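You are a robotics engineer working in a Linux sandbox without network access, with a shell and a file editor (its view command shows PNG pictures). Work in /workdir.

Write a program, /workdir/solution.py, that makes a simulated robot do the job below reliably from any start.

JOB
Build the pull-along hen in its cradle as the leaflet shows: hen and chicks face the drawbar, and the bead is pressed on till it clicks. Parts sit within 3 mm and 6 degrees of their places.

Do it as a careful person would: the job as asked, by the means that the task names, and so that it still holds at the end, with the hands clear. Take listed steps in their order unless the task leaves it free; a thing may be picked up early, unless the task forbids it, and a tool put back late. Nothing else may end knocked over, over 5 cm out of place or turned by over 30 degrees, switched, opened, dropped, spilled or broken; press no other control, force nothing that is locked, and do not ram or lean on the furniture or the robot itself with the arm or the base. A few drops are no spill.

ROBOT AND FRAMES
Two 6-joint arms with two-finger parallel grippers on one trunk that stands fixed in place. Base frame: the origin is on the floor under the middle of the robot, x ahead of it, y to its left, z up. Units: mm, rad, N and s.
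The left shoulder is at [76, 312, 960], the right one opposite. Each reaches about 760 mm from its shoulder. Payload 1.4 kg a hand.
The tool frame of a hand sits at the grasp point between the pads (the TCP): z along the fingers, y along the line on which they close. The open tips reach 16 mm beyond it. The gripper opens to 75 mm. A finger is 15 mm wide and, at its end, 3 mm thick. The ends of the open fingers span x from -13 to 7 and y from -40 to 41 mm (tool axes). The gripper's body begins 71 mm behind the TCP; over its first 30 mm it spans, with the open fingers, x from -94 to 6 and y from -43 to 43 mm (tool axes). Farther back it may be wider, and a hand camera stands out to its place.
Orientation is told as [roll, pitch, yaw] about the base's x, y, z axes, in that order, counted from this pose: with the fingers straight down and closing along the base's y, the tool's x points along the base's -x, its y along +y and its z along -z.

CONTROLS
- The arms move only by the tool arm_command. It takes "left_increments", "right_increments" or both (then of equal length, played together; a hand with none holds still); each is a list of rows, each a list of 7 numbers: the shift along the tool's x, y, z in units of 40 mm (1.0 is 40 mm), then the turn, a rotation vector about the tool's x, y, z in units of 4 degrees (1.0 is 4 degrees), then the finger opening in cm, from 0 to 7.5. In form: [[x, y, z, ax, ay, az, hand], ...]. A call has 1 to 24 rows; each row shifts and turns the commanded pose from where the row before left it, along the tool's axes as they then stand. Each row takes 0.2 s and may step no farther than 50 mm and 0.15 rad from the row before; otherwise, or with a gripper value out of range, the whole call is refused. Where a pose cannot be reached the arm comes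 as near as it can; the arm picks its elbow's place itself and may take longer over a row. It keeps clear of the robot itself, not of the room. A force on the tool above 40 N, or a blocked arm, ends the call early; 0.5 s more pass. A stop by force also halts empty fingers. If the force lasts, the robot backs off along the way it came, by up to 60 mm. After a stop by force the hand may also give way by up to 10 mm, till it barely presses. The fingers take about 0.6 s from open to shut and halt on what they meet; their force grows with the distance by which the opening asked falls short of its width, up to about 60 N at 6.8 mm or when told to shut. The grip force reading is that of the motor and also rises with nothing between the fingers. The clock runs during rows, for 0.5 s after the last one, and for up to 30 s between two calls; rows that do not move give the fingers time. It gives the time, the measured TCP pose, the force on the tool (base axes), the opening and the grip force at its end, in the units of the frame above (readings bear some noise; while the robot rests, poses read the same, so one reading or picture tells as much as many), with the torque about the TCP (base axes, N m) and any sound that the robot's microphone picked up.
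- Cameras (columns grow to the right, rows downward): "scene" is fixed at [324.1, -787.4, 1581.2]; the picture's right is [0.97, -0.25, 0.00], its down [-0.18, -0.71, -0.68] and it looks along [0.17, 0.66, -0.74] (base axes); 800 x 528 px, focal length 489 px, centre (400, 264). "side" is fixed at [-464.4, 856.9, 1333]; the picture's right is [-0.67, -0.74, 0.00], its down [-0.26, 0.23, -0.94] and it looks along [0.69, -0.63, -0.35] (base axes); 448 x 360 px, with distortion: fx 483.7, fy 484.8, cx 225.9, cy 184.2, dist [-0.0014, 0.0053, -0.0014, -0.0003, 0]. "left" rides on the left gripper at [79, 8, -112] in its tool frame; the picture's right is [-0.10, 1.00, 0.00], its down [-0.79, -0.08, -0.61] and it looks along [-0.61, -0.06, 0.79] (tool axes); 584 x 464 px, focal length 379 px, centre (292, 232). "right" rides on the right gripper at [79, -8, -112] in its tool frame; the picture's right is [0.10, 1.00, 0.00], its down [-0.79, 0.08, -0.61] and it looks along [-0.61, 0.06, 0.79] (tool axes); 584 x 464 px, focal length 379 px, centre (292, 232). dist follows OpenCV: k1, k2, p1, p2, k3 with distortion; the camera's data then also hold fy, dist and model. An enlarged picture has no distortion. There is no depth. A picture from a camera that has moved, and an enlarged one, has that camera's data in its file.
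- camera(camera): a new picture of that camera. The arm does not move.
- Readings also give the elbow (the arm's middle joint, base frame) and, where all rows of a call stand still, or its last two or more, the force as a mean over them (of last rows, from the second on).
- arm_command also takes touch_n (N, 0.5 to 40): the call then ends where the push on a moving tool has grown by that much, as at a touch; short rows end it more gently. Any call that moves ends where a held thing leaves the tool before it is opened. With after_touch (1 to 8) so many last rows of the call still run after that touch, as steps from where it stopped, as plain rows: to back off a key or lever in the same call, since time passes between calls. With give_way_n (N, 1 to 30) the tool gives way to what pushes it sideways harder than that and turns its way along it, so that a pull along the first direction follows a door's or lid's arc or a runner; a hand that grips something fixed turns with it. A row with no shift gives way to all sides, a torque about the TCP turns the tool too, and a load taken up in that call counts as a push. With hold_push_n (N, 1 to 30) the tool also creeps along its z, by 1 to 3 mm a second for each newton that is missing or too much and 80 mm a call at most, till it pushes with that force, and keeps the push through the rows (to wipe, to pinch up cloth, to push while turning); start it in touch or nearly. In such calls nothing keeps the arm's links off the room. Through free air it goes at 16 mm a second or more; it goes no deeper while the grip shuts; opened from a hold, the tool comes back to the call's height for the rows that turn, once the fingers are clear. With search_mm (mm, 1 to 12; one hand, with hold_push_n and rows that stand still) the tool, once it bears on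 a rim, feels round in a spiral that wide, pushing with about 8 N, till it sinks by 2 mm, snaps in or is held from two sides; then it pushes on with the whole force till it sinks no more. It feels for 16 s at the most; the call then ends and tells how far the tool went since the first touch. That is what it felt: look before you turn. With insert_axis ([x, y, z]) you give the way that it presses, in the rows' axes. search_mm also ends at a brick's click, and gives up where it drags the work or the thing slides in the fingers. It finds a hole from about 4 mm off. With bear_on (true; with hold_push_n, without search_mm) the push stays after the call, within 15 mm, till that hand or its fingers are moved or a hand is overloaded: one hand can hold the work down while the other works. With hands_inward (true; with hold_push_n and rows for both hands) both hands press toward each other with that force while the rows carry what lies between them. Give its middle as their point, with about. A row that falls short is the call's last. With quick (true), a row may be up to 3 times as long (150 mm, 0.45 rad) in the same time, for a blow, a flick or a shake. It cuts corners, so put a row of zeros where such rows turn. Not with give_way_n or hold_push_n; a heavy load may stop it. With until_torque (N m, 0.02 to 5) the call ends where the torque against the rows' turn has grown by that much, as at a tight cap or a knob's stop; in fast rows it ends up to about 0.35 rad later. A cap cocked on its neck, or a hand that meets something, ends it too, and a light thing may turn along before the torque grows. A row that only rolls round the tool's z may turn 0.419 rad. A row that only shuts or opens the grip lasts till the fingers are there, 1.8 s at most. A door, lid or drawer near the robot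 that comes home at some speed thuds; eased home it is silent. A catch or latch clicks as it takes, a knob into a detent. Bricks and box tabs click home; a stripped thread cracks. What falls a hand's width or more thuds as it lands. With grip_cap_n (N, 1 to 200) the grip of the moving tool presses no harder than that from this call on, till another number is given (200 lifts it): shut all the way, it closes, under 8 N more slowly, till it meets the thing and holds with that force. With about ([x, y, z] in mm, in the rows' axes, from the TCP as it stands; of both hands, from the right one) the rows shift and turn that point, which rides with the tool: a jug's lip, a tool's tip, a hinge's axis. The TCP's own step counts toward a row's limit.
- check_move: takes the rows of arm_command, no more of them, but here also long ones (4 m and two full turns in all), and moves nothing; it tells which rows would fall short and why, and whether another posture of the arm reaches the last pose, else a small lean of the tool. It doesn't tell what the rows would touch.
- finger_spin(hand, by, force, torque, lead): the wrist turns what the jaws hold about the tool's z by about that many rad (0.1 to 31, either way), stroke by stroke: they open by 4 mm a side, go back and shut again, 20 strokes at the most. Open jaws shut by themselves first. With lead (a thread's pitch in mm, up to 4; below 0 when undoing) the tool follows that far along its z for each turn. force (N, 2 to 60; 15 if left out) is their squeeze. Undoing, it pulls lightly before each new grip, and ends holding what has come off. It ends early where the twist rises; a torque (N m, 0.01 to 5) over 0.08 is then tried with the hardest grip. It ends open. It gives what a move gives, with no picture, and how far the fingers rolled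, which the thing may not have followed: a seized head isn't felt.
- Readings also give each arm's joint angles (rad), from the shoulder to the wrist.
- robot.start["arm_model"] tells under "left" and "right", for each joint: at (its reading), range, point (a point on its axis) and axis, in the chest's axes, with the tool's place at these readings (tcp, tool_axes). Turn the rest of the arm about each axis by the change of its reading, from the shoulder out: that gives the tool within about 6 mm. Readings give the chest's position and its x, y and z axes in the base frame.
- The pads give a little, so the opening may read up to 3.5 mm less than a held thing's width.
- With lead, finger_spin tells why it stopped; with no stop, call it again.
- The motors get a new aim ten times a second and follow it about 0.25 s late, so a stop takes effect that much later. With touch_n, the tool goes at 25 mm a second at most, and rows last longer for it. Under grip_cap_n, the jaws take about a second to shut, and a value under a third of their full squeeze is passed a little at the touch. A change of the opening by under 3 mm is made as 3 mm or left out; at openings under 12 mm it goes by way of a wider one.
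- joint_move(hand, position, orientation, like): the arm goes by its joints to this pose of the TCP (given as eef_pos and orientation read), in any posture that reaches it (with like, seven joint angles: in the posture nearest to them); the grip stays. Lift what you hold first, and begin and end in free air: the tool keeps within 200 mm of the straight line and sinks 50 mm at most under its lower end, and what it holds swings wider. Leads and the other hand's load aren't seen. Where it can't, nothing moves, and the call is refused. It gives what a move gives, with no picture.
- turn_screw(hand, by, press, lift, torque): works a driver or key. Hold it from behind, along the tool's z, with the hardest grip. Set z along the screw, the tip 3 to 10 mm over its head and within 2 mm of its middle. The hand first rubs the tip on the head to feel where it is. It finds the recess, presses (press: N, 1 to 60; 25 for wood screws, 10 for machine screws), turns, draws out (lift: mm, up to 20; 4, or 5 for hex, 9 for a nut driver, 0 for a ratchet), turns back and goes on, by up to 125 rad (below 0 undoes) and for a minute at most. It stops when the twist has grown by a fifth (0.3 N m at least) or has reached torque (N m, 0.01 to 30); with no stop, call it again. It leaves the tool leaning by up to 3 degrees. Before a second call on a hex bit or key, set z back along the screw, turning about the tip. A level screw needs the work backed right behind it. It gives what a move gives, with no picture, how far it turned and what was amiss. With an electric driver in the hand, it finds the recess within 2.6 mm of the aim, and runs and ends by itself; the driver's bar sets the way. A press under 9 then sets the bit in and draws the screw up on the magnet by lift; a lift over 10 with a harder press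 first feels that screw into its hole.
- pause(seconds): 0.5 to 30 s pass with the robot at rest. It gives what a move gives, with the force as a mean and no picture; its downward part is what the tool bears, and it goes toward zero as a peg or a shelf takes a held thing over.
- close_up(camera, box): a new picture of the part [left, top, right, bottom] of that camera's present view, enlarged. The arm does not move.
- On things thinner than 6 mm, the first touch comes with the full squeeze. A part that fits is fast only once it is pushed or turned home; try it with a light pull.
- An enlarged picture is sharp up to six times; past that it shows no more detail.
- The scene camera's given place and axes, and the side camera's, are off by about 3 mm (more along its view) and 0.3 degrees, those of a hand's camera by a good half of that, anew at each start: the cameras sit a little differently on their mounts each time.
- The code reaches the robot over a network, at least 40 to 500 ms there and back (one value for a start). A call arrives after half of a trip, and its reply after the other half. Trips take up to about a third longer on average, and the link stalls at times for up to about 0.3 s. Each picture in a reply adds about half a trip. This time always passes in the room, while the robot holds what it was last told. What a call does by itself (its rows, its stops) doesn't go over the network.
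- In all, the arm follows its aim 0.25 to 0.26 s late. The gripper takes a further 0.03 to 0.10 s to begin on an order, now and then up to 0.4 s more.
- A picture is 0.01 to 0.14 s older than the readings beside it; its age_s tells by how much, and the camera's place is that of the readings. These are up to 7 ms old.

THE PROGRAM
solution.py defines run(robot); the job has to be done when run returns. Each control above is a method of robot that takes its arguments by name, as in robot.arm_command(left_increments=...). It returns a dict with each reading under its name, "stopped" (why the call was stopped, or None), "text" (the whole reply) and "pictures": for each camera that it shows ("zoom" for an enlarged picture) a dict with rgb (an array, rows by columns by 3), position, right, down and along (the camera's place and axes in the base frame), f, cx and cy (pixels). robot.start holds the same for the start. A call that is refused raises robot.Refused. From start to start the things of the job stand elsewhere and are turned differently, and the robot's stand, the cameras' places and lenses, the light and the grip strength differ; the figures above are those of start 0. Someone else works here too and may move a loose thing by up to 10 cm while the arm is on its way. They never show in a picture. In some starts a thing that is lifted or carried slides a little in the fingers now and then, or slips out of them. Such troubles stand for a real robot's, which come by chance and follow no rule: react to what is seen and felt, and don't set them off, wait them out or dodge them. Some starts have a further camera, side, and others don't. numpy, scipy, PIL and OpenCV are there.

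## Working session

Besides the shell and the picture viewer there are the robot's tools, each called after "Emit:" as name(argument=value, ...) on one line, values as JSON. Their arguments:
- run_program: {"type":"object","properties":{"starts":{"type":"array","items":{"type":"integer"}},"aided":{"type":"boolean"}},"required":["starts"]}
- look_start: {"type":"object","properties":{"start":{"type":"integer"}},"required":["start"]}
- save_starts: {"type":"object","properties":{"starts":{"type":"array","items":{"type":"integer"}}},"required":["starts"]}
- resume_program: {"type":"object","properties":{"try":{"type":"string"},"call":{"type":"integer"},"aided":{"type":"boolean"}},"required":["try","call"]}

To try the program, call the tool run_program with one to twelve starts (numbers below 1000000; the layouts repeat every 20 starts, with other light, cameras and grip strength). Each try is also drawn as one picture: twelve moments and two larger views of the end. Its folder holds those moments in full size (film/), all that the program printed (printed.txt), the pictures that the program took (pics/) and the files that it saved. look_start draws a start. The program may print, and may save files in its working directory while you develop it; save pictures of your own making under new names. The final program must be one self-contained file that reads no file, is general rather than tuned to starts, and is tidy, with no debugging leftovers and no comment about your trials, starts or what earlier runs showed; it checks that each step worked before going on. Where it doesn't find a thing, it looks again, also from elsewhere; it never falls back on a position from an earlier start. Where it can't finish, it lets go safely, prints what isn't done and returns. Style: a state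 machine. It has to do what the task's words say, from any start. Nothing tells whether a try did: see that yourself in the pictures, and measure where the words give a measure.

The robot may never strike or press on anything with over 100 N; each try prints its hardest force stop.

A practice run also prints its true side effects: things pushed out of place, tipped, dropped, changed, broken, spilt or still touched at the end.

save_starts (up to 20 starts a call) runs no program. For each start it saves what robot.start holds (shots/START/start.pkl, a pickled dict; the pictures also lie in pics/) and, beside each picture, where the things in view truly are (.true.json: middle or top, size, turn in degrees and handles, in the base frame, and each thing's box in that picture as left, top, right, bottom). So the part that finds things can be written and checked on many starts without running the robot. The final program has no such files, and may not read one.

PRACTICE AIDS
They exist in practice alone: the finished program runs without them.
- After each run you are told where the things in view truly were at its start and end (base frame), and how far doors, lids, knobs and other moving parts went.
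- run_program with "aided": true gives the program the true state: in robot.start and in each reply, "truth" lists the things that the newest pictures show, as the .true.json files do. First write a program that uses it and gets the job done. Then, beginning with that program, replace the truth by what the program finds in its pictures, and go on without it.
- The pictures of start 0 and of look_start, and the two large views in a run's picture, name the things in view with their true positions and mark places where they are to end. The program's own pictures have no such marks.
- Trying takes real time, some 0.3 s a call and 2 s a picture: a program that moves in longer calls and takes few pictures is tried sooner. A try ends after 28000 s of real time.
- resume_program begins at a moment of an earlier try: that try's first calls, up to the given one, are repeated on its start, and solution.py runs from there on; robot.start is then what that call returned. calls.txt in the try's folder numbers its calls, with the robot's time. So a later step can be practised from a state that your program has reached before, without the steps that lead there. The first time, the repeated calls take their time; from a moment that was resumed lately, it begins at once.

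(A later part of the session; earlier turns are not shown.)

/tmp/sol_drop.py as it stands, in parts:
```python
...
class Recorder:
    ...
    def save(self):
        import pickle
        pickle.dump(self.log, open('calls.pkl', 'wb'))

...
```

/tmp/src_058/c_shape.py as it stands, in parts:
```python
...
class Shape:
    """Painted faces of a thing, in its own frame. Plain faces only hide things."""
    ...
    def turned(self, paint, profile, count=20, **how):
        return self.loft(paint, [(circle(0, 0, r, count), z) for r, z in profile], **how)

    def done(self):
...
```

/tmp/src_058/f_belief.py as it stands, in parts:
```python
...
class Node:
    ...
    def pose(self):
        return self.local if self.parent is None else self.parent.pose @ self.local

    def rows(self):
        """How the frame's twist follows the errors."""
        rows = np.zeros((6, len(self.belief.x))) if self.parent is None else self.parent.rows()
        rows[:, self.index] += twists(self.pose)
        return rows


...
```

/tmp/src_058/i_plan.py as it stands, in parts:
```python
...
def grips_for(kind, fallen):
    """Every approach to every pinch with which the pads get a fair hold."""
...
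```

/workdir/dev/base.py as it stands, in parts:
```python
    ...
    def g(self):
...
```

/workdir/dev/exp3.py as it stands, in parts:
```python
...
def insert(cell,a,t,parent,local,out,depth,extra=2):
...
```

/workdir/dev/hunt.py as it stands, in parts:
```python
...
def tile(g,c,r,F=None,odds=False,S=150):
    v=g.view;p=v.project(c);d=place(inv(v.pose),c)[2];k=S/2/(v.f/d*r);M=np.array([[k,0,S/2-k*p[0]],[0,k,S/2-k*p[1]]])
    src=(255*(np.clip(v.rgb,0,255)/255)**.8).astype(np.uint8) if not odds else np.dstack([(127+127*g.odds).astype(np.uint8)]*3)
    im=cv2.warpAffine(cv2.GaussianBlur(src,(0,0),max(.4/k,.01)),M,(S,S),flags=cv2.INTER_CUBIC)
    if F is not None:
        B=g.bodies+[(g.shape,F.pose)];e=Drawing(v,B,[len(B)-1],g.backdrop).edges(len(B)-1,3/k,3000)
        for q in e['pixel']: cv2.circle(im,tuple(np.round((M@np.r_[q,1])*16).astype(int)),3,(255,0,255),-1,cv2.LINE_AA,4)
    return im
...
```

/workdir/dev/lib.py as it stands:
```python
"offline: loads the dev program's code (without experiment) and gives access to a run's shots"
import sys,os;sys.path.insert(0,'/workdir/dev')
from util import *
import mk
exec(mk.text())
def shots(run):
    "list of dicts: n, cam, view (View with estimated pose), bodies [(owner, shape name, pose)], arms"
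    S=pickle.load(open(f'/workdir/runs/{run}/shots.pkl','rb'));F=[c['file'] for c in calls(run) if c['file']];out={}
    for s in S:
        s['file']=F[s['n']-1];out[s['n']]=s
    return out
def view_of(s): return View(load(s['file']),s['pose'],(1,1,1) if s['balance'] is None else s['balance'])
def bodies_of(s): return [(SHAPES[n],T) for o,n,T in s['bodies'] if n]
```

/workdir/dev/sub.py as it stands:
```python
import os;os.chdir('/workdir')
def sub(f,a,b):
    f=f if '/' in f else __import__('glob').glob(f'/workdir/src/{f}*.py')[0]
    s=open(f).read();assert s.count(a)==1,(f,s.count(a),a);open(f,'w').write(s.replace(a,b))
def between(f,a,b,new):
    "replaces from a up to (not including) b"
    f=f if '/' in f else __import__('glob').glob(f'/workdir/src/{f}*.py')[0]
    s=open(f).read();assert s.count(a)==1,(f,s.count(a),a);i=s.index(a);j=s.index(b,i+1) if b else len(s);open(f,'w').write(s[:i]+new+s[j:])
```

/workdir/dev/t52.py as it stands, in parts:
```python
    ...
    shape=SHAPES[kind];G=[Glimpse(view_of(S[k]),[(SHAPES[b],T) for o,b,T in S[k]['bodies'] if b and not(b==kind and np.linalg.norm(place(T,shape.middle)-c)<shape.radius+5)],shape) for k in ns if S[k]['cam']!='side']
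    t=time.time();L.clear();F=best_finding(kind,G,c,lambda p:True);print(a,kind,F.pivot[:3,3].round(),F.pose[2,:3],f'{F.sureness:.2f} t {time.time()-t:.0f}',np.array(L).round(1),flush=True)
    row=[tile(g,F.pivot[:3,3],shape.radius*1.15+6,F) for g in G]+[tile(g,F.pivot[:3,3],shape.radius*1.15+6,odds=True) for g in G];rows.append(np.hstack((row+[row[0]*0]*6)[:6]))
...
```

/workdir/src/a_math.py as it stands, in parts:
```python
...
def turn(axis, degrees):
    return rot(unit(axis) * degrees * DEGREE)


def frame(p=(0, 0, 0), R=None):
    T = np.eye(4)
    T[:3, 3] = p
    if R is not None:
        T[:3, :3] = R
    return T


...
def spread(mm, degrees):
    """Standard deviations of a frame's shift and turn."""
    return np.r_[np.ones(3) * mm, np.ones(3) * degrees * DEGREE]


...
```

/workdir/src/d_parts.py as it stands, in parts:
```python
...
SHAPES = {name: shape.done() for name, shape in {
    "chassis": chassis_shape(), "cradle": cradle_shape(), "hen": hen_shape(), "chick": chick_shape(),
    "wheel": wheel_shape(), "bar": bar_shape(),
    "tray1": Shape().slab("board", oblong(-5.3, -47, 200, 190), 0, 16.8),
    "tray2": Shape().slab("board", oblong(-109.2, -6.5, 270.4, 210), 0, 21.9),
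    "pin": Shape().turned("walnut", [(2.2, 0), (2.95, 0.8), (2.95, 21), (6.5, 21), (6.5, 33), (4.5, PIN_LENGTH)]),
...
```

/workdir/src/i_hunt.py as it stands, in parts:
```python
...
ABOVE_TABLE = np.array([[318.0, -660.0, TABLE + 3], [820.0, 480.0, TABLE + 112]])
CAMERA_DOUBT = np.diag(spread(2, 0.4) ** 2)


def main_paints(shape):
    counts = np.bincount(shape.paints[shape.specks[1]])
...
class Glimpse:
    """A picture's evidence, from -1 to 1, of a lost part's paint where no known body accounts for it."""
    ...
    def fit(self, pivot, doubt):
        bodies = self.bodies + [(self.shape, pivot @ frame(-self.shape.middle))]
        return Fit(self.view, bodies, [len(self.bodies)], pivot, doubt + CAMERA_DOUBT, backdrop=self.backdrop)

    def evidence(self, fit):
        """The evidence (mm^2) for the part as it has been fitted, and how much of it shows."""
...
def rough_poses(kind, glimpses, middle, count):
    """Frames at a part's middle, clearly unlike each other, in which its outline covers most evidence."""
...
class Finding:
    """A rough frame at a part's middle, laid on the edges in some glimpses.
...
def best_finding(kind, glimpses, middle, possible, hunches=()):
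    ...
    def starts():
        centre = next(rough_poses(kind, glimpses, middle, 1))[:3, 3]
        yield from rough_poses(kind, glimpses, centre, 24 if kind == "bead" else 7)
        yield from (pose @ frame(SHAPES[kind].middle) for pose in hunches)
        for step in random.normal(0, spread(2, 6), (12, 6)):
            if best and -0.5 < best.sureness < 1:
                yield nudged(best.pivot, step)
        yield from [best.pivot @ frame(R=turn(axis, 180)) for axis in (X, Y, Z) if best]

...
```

```bash
cd /workdir && cat src/g_arm.py && cat dev/lie.py
```

```text
# ---------------------------------------------------------------- moving

ARM_FOOT = np.array([60.0, 300.0, 0.0])
MID_POSTURE = np.array([0.3, 0.7, 1.2, 0.9, 1.57, 0.0])
PARKED = np.array([-0.6, 0.08, 1.68, 1.38, 1.58, -0.6])
JOINT_ZERO_SIGMA = np.array([1.0, 1.0, 1.0, 2.5, 2.5, 3.0]) * DEGREE
JOINT_WANDER = np.array([0.04, 0.03, 0.03, 0.05, 0.07, 0.06]) * DEGREE
JOINT_SAG = np.array([0.0, 1.05, 0.5, -0.5, 0.0, 0.0]) * DEGREE
JOINT_PLAY = 0.125 * DEGREE
JOINT_FRICTION = np.array([0.05, 0.27, 0.18, 0.34, 0.27, 0.25]) * DEGREE
JOINT_STIFFNESS = np.array([420e3, 420e3, 420e3, 14e3, 11.5e3, 10e3])
LINK_GIVE, FLEX_DOUBT = np.array([0.05, 0.05, 0.03, 0.3, 0.5, 0.5]) * DEGREE / 1000, spread(0.1, 0.07)
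FOOT_TILT, WRIST_SAG = -1.75 * DEGREE, 0.85 * DEGREE
ROW_UNITS = np.array([40, 40, 40, 4 * DEGREE, 4 * DEGREE, 4 * DEGREE])
WIDE_OPEN, BLOCKED = 75.0, 10.0


class Setback(Exception):
    """A step did not go as planned."""


class Impasse(Setback):
    """A step cannot be done as planned, however often it is tried."""


class Arm:
    """One arm. Its poses are where the tool truly is: the readings, less the errors learnt so far."""

    def __init__(self, robot, belief, side):
        self.robot, self.belief, self.side = robot, belief, side
        foot = robot.start["chest position"] + ARM_FOOT * [1, 1 if side == "left" else -1, 1]
        self.chain = Chain(side, np.round(foot))
        self.index = belief.add(np.r_[JOINT_WANDER, JOINT_ZERO_SIGMA, np.full(12, 0.35 * DEGREE),
                                      spread(4, 0.3), spread(1.5, 0.25), spread(1.5, 0.25)])
        self.flex = belief.add(np.zeros(6))
        self.q, self.play, self.other = None, 0.0, None
        self.pressing, self.escape, self.mishaps = False, None, []
        self.heard, self.idle_force = "", 6.0
        self.note(robot.start)
        self.opening, self.aim = min(self.gap, WIDE_OPEN), self.read

    def note(self, reply):
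        axes = Rotation.from_euler("xyz", reply[self.side + "_orientation"]).as_matrix() @ HAND_DOWN
        self.read = frame(reply[self.side + "_eef_pos"], axes)
        self.gap, self.force = reply[self.side + "_finger_gap"], np.linalg.norm(reply[self.side + "_ft_force"])
        q = self.chain.solve(self.read)[0]
        if self.q is not None:
            self.play = np.clip(self.play + q[0] - self.q[0], -JOINT_PLAY, JOINT_PLAY)
            keep = np.exp(-np.abs(q - self.q).max() / 0.15)
            self.belief.fade(self.index[:6], keep, JOINT_WANDER * np.sqrt(1 - keep ** 2))
        self.q = q

    def _model(self, q, play):
        """The true tool frame as seen from the read one, and its twist for each error."""
        x = self.belief.x[self.index]
        _, axes, read = self.chain.joints(q)
        waves = np.array([np.ones(6), np.ones(6), np.sin(q) - np.sin(MID_POSTURE),
                          np.cos(q) - np.cos(MID_POSTURE)])
        bent = q + JOINT_SAG + (x[:24].reshape(4, 6) * waves).sum(0)
        bent[0] -= play
        bent[4] += WRIST_SAG * (read[1, 2] * -axes[4, 0] + read[0, 2] * axes[4, 1])
        points, axes, T = self.chain.joints(bent)
        screws = np.c_[np.cross(points, axes), axes].T
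        mounts = [frame(points[0])] + [frame(points[k], tool_axes(points[k] - points[k - 1], axes[1]))
                                       for k in (2, 4)]
        columns = np.hstack([screws * wave for wave in waves] + [twists(M) for M in mounts])
        twist = columns[:, 24:] @ x[24:] + columns[:, 28] * FOOT_TILT
        true = frame(T[:3, 3] + twist[:3] + np.cross(twist[3:], T[:3, 3]), rot(twist[3:]) @ T[:3, :3])
        return inv(read) @ true, columns

    @property
    def pose(self):
        return nudged(self.read @ self._model(self.q, self.play)[0], self.belief.x[self.flex])

    def rows(self):
        rows = np.zeros((6, len(self.belief.x)))
        rows[:, self.index], rows[:, self.flex] = self._model(self.q, self.play)[1], twists(self.pose)
        return rows

    def pose_at(self, q):
        return self.chain.tool(q) @ self._model(q, 0.0)[0]

    def reading_for(self, T, play=0.0, rounds=3):
        read = T
        for _ in range(rounds):
            read = T @ inv(self._model(self.chain.solve(read)[0], play)[0])
        return read

    def solve(self, T):
        """Joint readings for a true pose, and the room left to the arm's limits."""
        return self.chain.solve(self.reading_for(T, rounds=2))

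    def reach(self, tools):
        """The same, more roughly, for many poses at once."""
        x = self.belief.x[self.index]
        foot = frame(self.chain.foot)
        lean = nudged(foot, x[24:30] + [0, 0, 0, 0, FOOT_TILT, 0]) @ inv(foot)
        return self.chain.solve(inv(lean) @ tools, x[6:12] + JOINT_SAG)

    def _send(self, steps, **options):
        rows = [[*(step / ROW_UNITS), self.opening / 10] for step in steps]
        reply = self.robot.arm_command(**{self.side + "_increments": rows}, **options)
        self.note(reply)
        self.other.note(reply)
        self.heard += reply["text"]
        if reply["stopped"] or "would meet" in reply["text"]:
            self.aim, self.pressing = self.read, False
            self._bend(np.zeros(6), 2.0)
            raise Setback(f"the {self.side} arm was stopped: {reply['stopped'] or 'too near the robot'}")

    def _bend(self, torque, doubt):
        """The links bend under the joints' torque, which the readings do not show."""
        self.belief.fade(self.flex, 0, FLEX_DOUBT * doubt)
        self.belief.x[self.flex] = offset(self.chain.tool(self.q), self.chain.tool(self.q - torque * LINK_GIVE))

    def drive(self, readings, pace=30.0, pressing=False):
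        """Moves through poses given as readings, by at most pace mm a row, and comes to rest.

        Each joint is led by its friction. The next move makes up for a share of what this one
        misses, unless the tool is pressing.
        """
        postures = self.chain.solve(np.array(readings))[0]
        leads = np.diff(postures, axis=0, prepend=[self.q]).clip(-JOINT_FRICTION, JOINT_FRICTION)
        here, steps = self.aim, []
        for goal in map(self.chain.tool, postures + leads):
            distance, angle = apart(here, goal)
            count = int(max(1, np.ceil(max(distance / pace, angle / min(8.0, pace / 4 + 0.5)))))
            way = [between(here, goal, k / count) for k in range(count + 1)]
            steps += [offset(a, b) for a, b in zip(way, way[1:])]
            here = goal
        share = 0.0 if pressing else np.interp(apart(self.aim, here)[0], (10, 100), (0.35, 0.7))
        steps += [np.zeros(6)]
        for first in range(0, len(steps), 24):
            self._send(steps[first:first + 24])
        self.aim = nudged(here, share * offset(self.chain.tool(postures[-1]), self.read))
        self.pressing = pressing
        self._bend(np.zeros(6), 3.0 * pressing)

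    def go(self, *poses, **how):
        """Moves in straight lines, taking up the play of the first joint."""
        headings = np.diff([self.q[0] - self.play] + [self.solve(T)[0][0] for T in poses])
        plays = np.clip(2 * headings, -JOINT_PLAY, JOINT_PLAY)
        self.drive([self.reading_for(T, play) for T, play in zip(poses, plays)], **how)

    def miss(self, T, point=(0, 0, 0)):
        """How far a point on the tool is from where it would be at T."""
        return place(self.pose, point) - place(T, point)

    def settle(self, T, within, point=(0, 0, 0), axes=None):
        """Goes to a pose until it lands near enough along some axes, asking less each time."""
        axes = T[:3, :3] if axes is None else axes
        for slack in np.linspace(1, 3.5, 10):
            if self.force > self.idle_force + BLOCKED:
                self.pressing = True
                raise Setback(f"the {self.side} hand has met something")
            if np.linalg.norm(self.miss(T, point) @ axes / within) < slack and apart(self.pose, T)[1] < 1.2 * slack:
                return
            self.go(T, pace=5)
        raise Setback(f"the {self.side} hand does not get to its place")

    def press(self, T, force, point=(0, 0, 0), pace=6.0):
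        """Aims beyond a pose by as much as the joints give when a point on the tool exerts a force."""
        q = self.chain.solve(self.reading_for(T, self.play))[0]
        points, axes, read = self.chain.joints(q)
        torque = np.cross(axes, place(read, point) - points) @ force
        self.drive([self.chain.tool(q + torque / JOINT_STIFFNESS + torque * LINK_GIVE)], pace=pace, pressing=True)
        self._bend(torque, 3.0 + np.linalg.norm(force))

    def relax(self):
        """Stops pressing."""
        if self.pressing:
            self.drive([self.reading_for(self.pose, self.play)])

    def get_clear(self):
        """Stops pressing and leaves close quarters by the way noted on entering them."""
        self.relax()
        escape, self.escape = self.escape, None
        if escape is not None:
            self.go(shifted(self.pose, escape), pace=6)

    def spread_to(self, opening):
        self.opening = float(np.clip(opening, 0, WIDE_OPEN))
        self._send([np.zeros(6)], grip_cap_n=200)

    def shut(self, force):
        self.opening = 0.0
        self._send([np.zeros(6)], grip_cap_n=force)
        self._send([np.zeros(6)] * 2)
"lie.py n seed kinds...: random lying poses, is there a grip / a route"
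from t18 import *
import lib
NAMES=dict(wheel=['rear right wheel','front left wheel'],pin=['rear right linchpin','front left linchpin'],bar=['drawbar'],bead=['bead'],hen=['hen'],wing=['right wing','left wing'],
 blue=['blue feather'],orange=['orange feather'],teal=['teal feather'],comb=['comb'],chick=['first chick','third chick'])
def lay(job,seat,p,rng,near=False):
    cell=job.cell;a=p.pose[:3,3].copy();b=seat.middle
    p.unseat();p.handled=p.fallen=True
    obs=cell.obstacles([p])
    while True:
        via=np.array([430,-20,0]) if rng.random()<.4 else (a+b)/2
        u=rng.random();xy=((a+(via-a)*2*u) if u<.5 else via+(b-via)*(2*u-1))[:2]+rng.normal(0,55,2)
        if near: xy=rng.uniform([380,-260],[450,120])
        if not 335<xy[0]<740: continue
        level=TABLE
        for t in cell.things:
            if t.kind in TRAY_LAYOUT:
                l=place(inv(t.pose),[*xy,750])
                if np.all(l>t.shape.points.min(0)) and np.all(l<t.shape.points.max(0)): level=TABLE+t.shape.points[:,2].max()
        R=rests(p.kind);T=frame(R=turn(Z,rng.uniform(0,360)))@R[rng.integers(len(R)) if p.kind not in('pin','bar','wheel') or rng.random()<.4 else 0]
        T=shifted(T,np.r_[xy-place(T,p.shape.middle)[:2],level])
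        pts=place(T,p.shape.cloud);pts=pts[pts[:,2]>level+3]
        if obs.fine.query(pts)[0].min()>1.5: p.put(None,T,STILL);cell.depth=max(cell.depth,pts[:,0].max()+12);return T,level
if __name__=='__main__':
  n,seed=int(sys.argv[1]),int(sys.argv[2]);near=bool(os.environ.get('NEAR'))
  for kind in sys.argv[3:]:
    rng=np.random.default_rng(seed);res=[];t0=time.time()
    for i in range(n):
        st=int(rng.integers(20));job,seat,p=upto(st,NAMES[kind][i%len(NAMES[kind])]);T,level=lay(job,seat,p,rng,near)
        R=Routes(job.cell,p,-1.);g=sum(len(R.taking(a,None).workable().costs) for a in job.cell.arms.values())
        relays=[s.perch for s in job.seats if s.kind==kind and kind in PERCHES and not s.part]
        c=(0 if os.environ.get('FAST') else R.first_move(seat,relays).cost) if g else np.inf
        for k in range(3):
            if np.isfinite(c): break
            t=time.time()
            try: a,tool,sh=best_slide(job.cell,p)
            except Setback as e: print('  ',e);break
            p.put(None,towed(p,place(tool,fingertip(tool)),sh)[-1]@p.pose,STILL);t=time.time()-t
            c=Routes(job.cell,p,.4).first_move(seat,relays).cost;print('     slide',kind,place(T,p.shape.middle).round(),a.side,sh.round(),'tilt',round(np.degrees(np.arccos(-tool[2,2]))),'->',round(c,1),'t',round(t))
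        res.append((g>0,np.isfinite(c)))
        if not np.isfinite(c) or os.environ.get('V'): print('  ',kind,st,place(T,p.shape.middle).round(),'up',T[2,:3].round(),'grips',g,'cost',round(c,1),flush=True)
    print(kind,'grip',np.mean(res,0)[0].round(2),'route',np.mean(res,0)[1].round(2),'t',round(time.time()-t0),flush=True)
```

View /tmp/a.png

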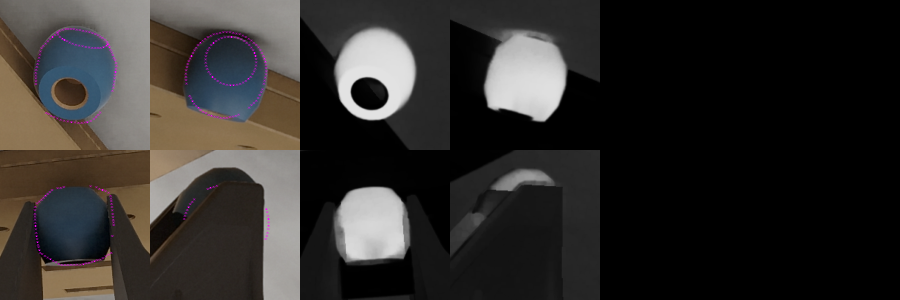

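```bash
cd /workdir && grep -n -A12 "def bead" src/d_parts.py; grep -n "PAINT" src/*.py | head -12; sed -n '/^def hues/,/^class /p' src/e_vision.py | head -50
```

```text
src/c_shape.py:5:PAINTS = {
src/c_shape.py:12:PAINT_NAMES = list(PAINTS)
src/c_shape.py:59:        self.paints.append(PAINT_NAMES.index(paint))
src/e_vision.py:17:PAINT_HUES = hues(list(PAINTS.values()))
src/e_vision.py:23:    aim_u, aim_v, aim_light = np.moveaxis(PAINT_HUES[paint], -1, 0)
src/i_hunt.py:32:    like, way = likeness(colours, paint), (PAINT_HUES[rival] - PAINT_HUES[paint])[:2]
src/i_hunt.py:36:    lit = colours[:, 2] > 0.65 * np.median(colours[like > 0.3, 2]) * PAINT_HUES[rival, 2] / PAINT_HUES[paint, 2]
src/i_hunt.py:57:        self.odds[(beyond | (painted == PAINT_NAMES.index("dark"))) & (self.odds > 0)] *= 0.15
def hues(rgb):
    """Two numbers for a colour's kind and strength, and its brightness. Bright paint looks paler."""
    r, g, b = np.moveaxis(np.asarray(rgb, np.float32), -1, 0)
    light = (r + g + b) / 3
    scale = (1 + light / 110) / (3 * light + 24)
    return np.stack([(r - g) * scale, (r + g - 2 * b) * 0.58 * scale, light], -1)


PAINT_HUES = hues(list(PAINTS.values()))


def likeness(colour, paint):
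    """How well hues match paints, 0 to 1. Glare weakens a colour, and shade says little of it."""
    u, v, light = np.moveaxis(colour, -1, 0)
    aim_u, aim_v, aim_light = np.moveaxis(PAINT_HUES[paint], -1, 0)
    strength, noise = np.hypot(aim_u, aim_v), 0.025 + 2.4 / (light + 5)
    along = (u * aim_u + v * aim_v) / strength - strength
    across = (u * aim_v - v * aim_u) / strength
    misfit = ((along / (noise + np.where(along < 0, 0.25, 0.35) * strength)) ** 2
              + (across / (0.8 * noise + 0.09 * strength)) ** 2
              + (np.maximum(light - aim_light - 55, 0) / 22) ** 2)
    return (1 + misfit / 6) ** -4


class View:
```

```bash
cd /workdir && python3 - <<'E'
import sys;sys.path.insert(0,'dev')
from sub import *
sub('/workdir/src/i_hunt.py',"""        yield from rough_poses(kind, glimpses, centre, 24 if kind == "bead" else 7)
""","""        yield from rough_poses(kind, glimpses, centre, 7)
        yield from (frame(centre, axes) for axes in BEAD_RESTS if kind == "bead")
""")
sub('/workdir/src/i_hunt.py',"""CAMERA_DOUBT = np.diag(spread(2, 0.4) ** 2)
""","""CAMERA_DOUBT = np.diag(spread(2, 0.4) ** 2)
# The bead's outline hardly tells how it is turned.
BEAD_RESTS = [np.eye(3), turn(Y, 180)] + [turn(Z, yaw) @ turn(Y, 95) for yaw in range(0, 360, 20)]
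""")
E
sed -i 's/F=best_finding(kind,G,c,lambda p:True);print/F=best_finding(kind,G,c,lambda p:True,[T for o,b,T in S[n]["bodies"] if m[2] and b==kind and np.linalg.norm(place(T,shape.middle)-c)<9]);print/' dev/t52.py
dev/b full && cd dev && rm -f /tmp/a.png && time python3 t52.py 059_41:274 281; grep -n -B1 -A6 '"bead"' ../src/d_parts.py
```

```text
274 bead [471. 186. 750.] [ 0.54  0.82 -0.19] 0.61 t 11 [ 0.   0.2 -0.  -0.1  0.6  0.6  0.2  0.1  0.1 -0.2 -0.1 -0.2 -0.1 -0.1 -0.2  0.2  0.2  0.2  0.3  0.2  0.6  0.6  0.4  0.2  0.2 -0.2  0.2  0.6  0.6  0.6  0.4  0.6  0.4  0.5  0.3  0.6  0.6  0.4  0.4  0.   0.   0.6]
281 bead [471. 186. 773.] [ 0.01  0.2  -0.98] -0.11 t 10 [-0.5 -0.2 -0.5 -0.6 -0.2 -0.4 -0.6 -0.7 -0.4 -0.6 -1.5 -0.7 -0.9 -0.7 -0.6 -0.4 -1.7 -1.1 -0.4 -1.6 -0.7 -0.6 -0.2 -0.7 -0.3 -1.  -1.2 -0.1 -0.2 -0.3 -0.1 -0.3 -0.1 -0.1 -0.3 -0.1 -0.1 -0.3 -0.2 -0.4 -0.6 -0.3 -0.1]
128-    "pin": Shape().turned("walnut", [(2.2, 0), (2.95, 0.8), (2.95, 21), (6.5, 21), (6.5, 33), (4.5, PIN_LENGTH)]),
129:    "bead": Shape().turned(["dark", "beech"] + ["bead"] * 6,
130-                           [(4, 10), (4, 0), (5.3, 0), (8, 0), (10.2, 4), (11.2, 9.6), (10.7, 15.7), (7, 20.9)], 24),
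131-    "wing": upright("walnut", WING, 4.9, 1, holes=[(circle(y, 0, 4.2, 16), 1) for y in (12.9, -12.9)]),
132-    "comb": upright("red", COMB + tenon(11.9, 11.1), 4.9, 0.6),
133-    **{name: upright(name, outline + tenon(9.8, 14.3), 4.9, 0.6) for name, outline in FEATHERS.items()},
134-    "one finger": finger_shape(1), "other finger": finger_shape(-1),
135-    "palm": Shape().slab("dark", oblong(-44, 0, 100, 100), -101, -59, plain=True),
real	0m23.417s
user	0m31.360s
sys	0m0.361s
```

```bash
cd /workdir/dev && cat > t53.py <<'E'
from hunt import *
S=shots('059_start41');kind='bead';shape=SHAPES[kind];rows=[]
for ns,c in (([271,272,273,274],[470,185,752.]),([278,279,280,281],[472,184,772.])):
  c=np.array(c);print([S[k]['cam'] for k in ns])
  G=[Glimpse(view_of(S[k]),[(SHAPES[b],T) for o,b,T in S[k]['bodies'] if b and b!=kind],shape) for k in ns[1:] if S[k]['cam']!='side']
  centre=next(rough_poses(kind,G,c,1))[:3,3];print(centre)
  row=[]
  for st in (frame(centre,turn(Y,180)),frame(c,turn(Y,180))):
    F=Finding(G,st);fits=[g.fit(F.pivot,0) for g in G];print(F.pivot[:3,3],F.pose[2,:3],F.sureness,F.merit,[(np.round(g.evidence(f)),round(f.support,2),round(f.detail,2)) for g,f in zip(G,fits)])
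    row+=[tile(g,c,22,F,S=220) for g in G]
  rows.append(np.hstack(row))
Image.fromarray(np.vstack(rows)).save('/tmp/a.png')
E
rm -f /tmp/a.png; python3 t53.py; sed -n '/^class Fit/,$p' ../src/e_vision.py
```

```text
['right', 'left', 'right', 'side']
[471.32 186.32 750.68]
[471.   185.73 751.54] [ 0.08  0.06 -1.  ] 0.14570897015060988 549.6712415887413 [(array([273., 427.]), np.float64(0.88), np.float64(0.81)), (array([185., 446.]), np.float64(0.52), np.float64(0.41))]
[470.16 184.7  752.36] [ 0.06  0.01 -1.  ] 0.7064045632744568 753.7640399233231 [(array([266., 429.]), np.float64(0.89), np.float64(0.71)), (array([232., 443.]), np.float64(0.73), np.float64(0.65))]
['right', 'left', 'right', 'side']
[465.42 185.32 774.63]
[469.48 185.02 772.99] [ 0.06 -0.   -1.  ] -0.4439647569763239 319.93792298972346 [(array([153., 407.]), np.float64(0.92), np.float64(0.85)), (array([-55., 138.]), np.float64(0.61), np.float64(0.55))]
[471.09 184.4  772.55] [ 0.06 -0.01 -1.  ] -0.42041866230245223 336.0507241653561 [(array([156., 407.]), np.float64(0.93), np.float64(0.86)), (array([-55., 138.]), np.float64(0.62), np.float64(0.56))]
class Fit:
    """Lays some bodies, which move as one, on the edges seen in a view.

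    pivot is a frame that moves with them, and covariance tells how far it may be off along its
    own axes. The last touch goes by the leading bodies alone, if enough of them shows.
    The result is pose, where the pivot is seen; information and pull are what the picture alone
    says about it; support is the share of the outline that was found, detail that of all edges,
    and sureness also counts a patch of the right colour that stands out from its surroundings.
    """

    def __init__(self, view, bodies, movers, pivot, covariance, leaders=None, backdrop=None):
        self.view, self.bodies, self.movers = view, bodies, list(movers)
        self.prior = np.linalg.inv(covariance)
        self.start = self.pose = pivot
        self.information, self.pull = np.zeros((6, 6)), np.zeros(6)
        self.count, self.support, self.detail, self.sureness = 0, 0.0, 0.0, 0.0
        self.backdrop = backdrop or Drawing(view, bodies, set(range(len(bodies))) - set(self.movers))
        edges = self._edges()
        self.expected = int(edges["outline"].sum())
        if self.expected < 6:
            return
        rows = motion_rows(view, pivot, edges)
        doubt = np.sqrt(np.percentile(((rows @ covariance) * rows).sum(1), 80))
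        if doubt > 4:
            self._jump(edges, rows, min(3 * doubt, 90))
        for reach, blur, width in [(12, 1.5, 3.5)] * (int(doubt > 2) + int(doubt > 12)) + [(6, 1.2, 2.0)]:
            self._refine(edges if self.pose is pivot else self._edges(), reach, blur, width)
        edges = self._edges()
        leading = np.isin(edges["body"], leaders or self.movers)
        if (leading & edges["outline"]).sum() > 50:
            edges = picked(edges, leading)
        self._refine(edges, 3, 1.0, 0.8)
        if self.count:
            rim = picked(edges, edges["outline"])
            around = view.sample((rim["pixel"] + 6 * rim["normal"])[:, None])[:, 0]
            cover = self.drawing.cover(self.movers)
            stands_out = cover - np.mean(likeness(hues(around), rim["paint"]) > 0.15)
            self.sureness = max(self.support * min(1, cover / 0.6), min(stands_out, 3 * self.support))

    def _edges(self):
        motion = self.pose @ inv(self.start)
        bodies = [(shape, motion @ T if i in self.movers else T)
                  for i, (shape, T) in enumerate(self.bodies)]
        self.drawing = Drawing(self.view, bodies, self.movers, self.backdrop)
        parts = [self.drawing.edges(i) for i in self.movers]
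        for i, edges in zip(self.movers, parts):
            edges["point"] = place(inv(self.pose) @ bodies[i][1], edges["point"])
            edges["body"] = np.full(len(edges["point"]), i)
        return {key: np.concatenate([p[key] for p in parts]) for key in parts[0]}

    def _step(self, information, pull):
        return np.linalg.solve(information + self.prior, pull + self.prior @ offset(self.pose, self.start))

    def _jump(self, edges, rows, reach):
        shift = best_shift(self.view, edges, reach, max(2.0, reach / 18))
        weight = 2.0 / len(rows)
        self.pose = nudged(self.pose, self._step(weight * rows.T @ rows,
                                                 weight * rows.T @ (edges["normal"] @ shift)))

    def _refine(self, edges, reach, blur, width):
        if width > 3:
            edges = picked(edges, edges["outline"])
        if edges["outline"].sum() < 4:
            self.count, self.support = 0, 0.0
            return
        where, score = edge_candidates(self.view, edges, reach, blur)
        rows = motion_rows(self.view, self.pose, edges)
        # A whole outline may seem a little too wide or too narrow; that tells nothing of its distance.
        swell = edges["outline"] * np.hypot(0.3, 0.08 * self.view.f / edges["depth"])
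        moved = np.zeros(len(rows))
        for blur_of_match in np.geomspace(0.7 * reach, width, 7):
            miss, merit = match(where, score, moved, blur_of_match)
            weight = 0.5 * merit / (0.5 * blur_of_match + 0.4) ** 2
            seen = miss + moved
            link, size = rows.T @ (weight * swell), 1 + weight @ swell ** 2
            information = rows.T @ (rows * weight[:, None]) - np.outer(link, link) / size
            pull = rows.T @ (weight * seen) - link * (weight @ (swell * seen)) / size
            step = self._step(information, pull)
            moved = rows @ step
            moved += swell * (weight @ (swell * (seen - moved))) / size
        self.information = information
        self.pull = pull + information @ offset(self.start, self.pose)
        self.pose = nudged(self.pose, step)
        hit = match(where, score, moved, 2.0)[1] > 0.12
        self.count = int((hit & edges["outline"]).sum())
        self.support, self.detail = self.count / edges["outline"].sum(), hit.mean()
```

View /tmp/a.png

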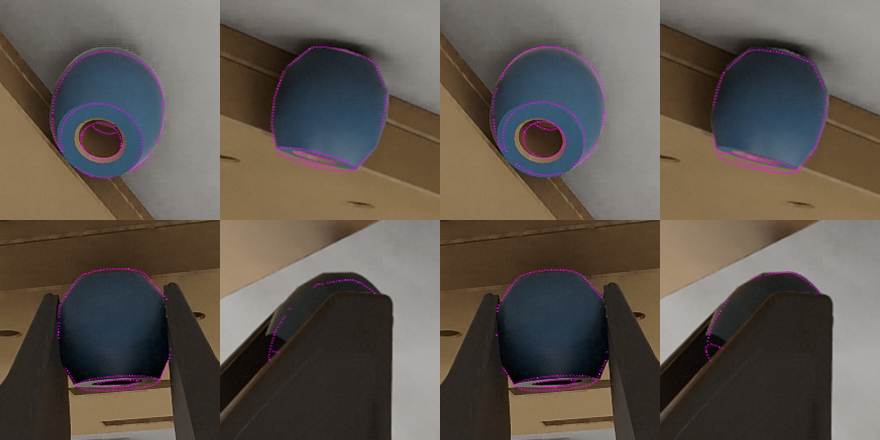

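```bash
cd /workdir/dev && cat > t54.py <<'E'
from hunt import *
S=shots('059_start41');kind='bead';rows=[]
prof=eval(sys.argv[1]);paints=["dark","beech","beech"]+["bead"]*(len(prof)-3)
shape=SHAPES[kind]=Shape().turned(paints,prof,24).done()
row=[]
for n,c in ((272,[470.2,184.7,752.4]),(273,[470.2,184.7,752.4]),(279,[471.1,184.4,772.5])):
  c=np.array(c);g=Glimpse(view_of(S[n]),[(SHAPES[b],T) for o,b,T in S[n]['bodies'] if b and b!=kind],shape)
  p=frame(c,turn(Y,180))
  for _ in range(3): f=g.fit(p,np.diag(spread(1,3)**2));p=f.pose
  class F: pose=p@frame(-shape.middle)
  print(f.support,f.detail,p[:3,3],p[2,:3]);row.append(tile(g,p[:3,3],15,F,S=330))
Image.fromarray(np.hstack(row)).save('/tmp/a.png')
E
rm -f /tmp/a.png; sed -n '/def turned/,/^    def /p' ../src/c_shape.py; python3 t54.py "[(4,10),(4,0),(5.3,0),(5.3,0.9),(8.7,0.9),(10.2,4.3),(11,8.5),(11,12.5),(10.2,16),(8.7,19),(6.5,20.9)]"
```

```text
    def turned(self, paint, profile, count=20, **how):
        return self.loft(paint, [(circle(0, 0, r, count), z) for r, z in profile], **how)

    def done(self):
0.8375 0.610738255033557 [469.6  183.48 755.33] [ 0.08  0.07 -0.99]
0.8428571428571429 0.6132075471698113 [469.49 184.1  752.08] [ 0.11 -0.01 -0.99]
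0.8392857142857143 0.5979381443298969 [470.83 184.69 772.88] [ 0.06 -0.01 -1.  ]
```

View /tmp/a.png

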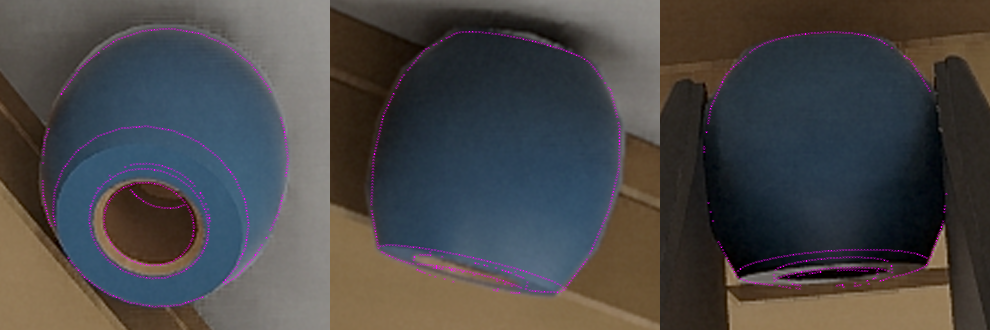

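```bash
cd /workdir/dev && sed -i 's/paints=\["dark","beech","beech"\]+\["bead"\]\*(len(prof)-3)/paints=["dark","beech"]+["bead"]*(len(prof)-2)/' t54.py && rm -f /tmp/a.png; python3 t54.py "[(4,18),(4,0),(5.1,0),(8.3,0),(10.1,3.6),(11.1,7.8),(11.1,11.8),(10.3,15.4),(8.8,18.3),(6.8,20.2)]"
```

```text
0.8676470588235294 0.9090909090909091 [469.58 183.22 755.22] [ 0.12  0.   -0.99]
0.9078947368421053 0.8076923076923077 [469.57 184.23 751.81] [ 0.13  0.01 -0.99]
0.9558823529411765 0.8 [469.99 184.7  773.14] [-0.01 -0.02 -1.  ]
```

View /tmp/a.png

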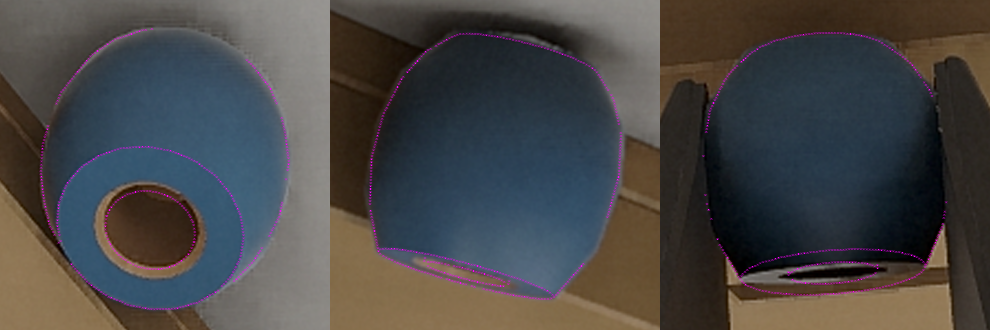

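```bash
cd /workdir && python3 - <<'E'
import sys;sys.path.insert(0,'dev')
from sub import *
sub('/workdir/src/d_parts.py',"""    "bead": Shape().turned(["dark", "beech"] + ["bead"] * 6,
                           [(4, 10), (4, 0), (5.3, 0), (8, 0), (10.2, 4), (11.2, 9.6), (10.7, 15.7), (7, 20.9)], 24),
""","""    "bead": Shape().turned(["dark", "beech"] + ["bead"] * 8,
                           [(4, 18), (4, 0.4), (5.1, 0.4), (8.3, 0.4), (10.1, 4), (11.1, 8.2), (11.1, 12.2),
                            (10.3, 15.8), (8.8, 18.7), (6.8, 20.7)], 24),
""")
E
dev/b full && cd dev && rm -f /tmp/a.png && time python3 t52.py 059_41:274 281; python3 -c "
from lib import *
g=grips_for('bead',False);print(len(g.costs),g.widths.min(),g.widths.max())"; grep -h -A8 bead /workdir/shots/[0-3]/pics/*scene.true.json | head -20
```

```text
274 bead [470. 185. 752.] [-0.02  0.12 -0.99] 1.09 t 9 [ 1.1 -0.1  0.3  0.4  0.3  0.5  0.1  0.5  1.1 -0.  -0.1  0.  -0.1 -0.3 -0.2  0.4 -0.3  0.3  0.1  0.5  0.4  0.6  0.6  0.3  0.4  0.1  0.1  0.7  0.5  1. ]
281 bead [470. 184. 773.] [ 0.02  0.14 -0.99] 0.08 t 12 [-0.2 -0.6 -0.5 -0.3 -0.3 -0.7 -0.7 -0.7 -0.  -0.3 -1.2 -0.6 -1.  -0.8 -0.7 -0.5 -1.1 -1.1 -0.5 -1.2 -1.  -0.6 -0.  -0.7 -0.6 -0.8 -1.1  0.1  0.1  0.1 -0.   0.1  0.1  0.2 -0.6 -0.1  0.2 -0.3 -0.2 -0.2 -0.4 -0.4  0.1]
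480 22.2 22.2
real	0m23.251s
user	0m28.187s
sys	0m0.407s
```

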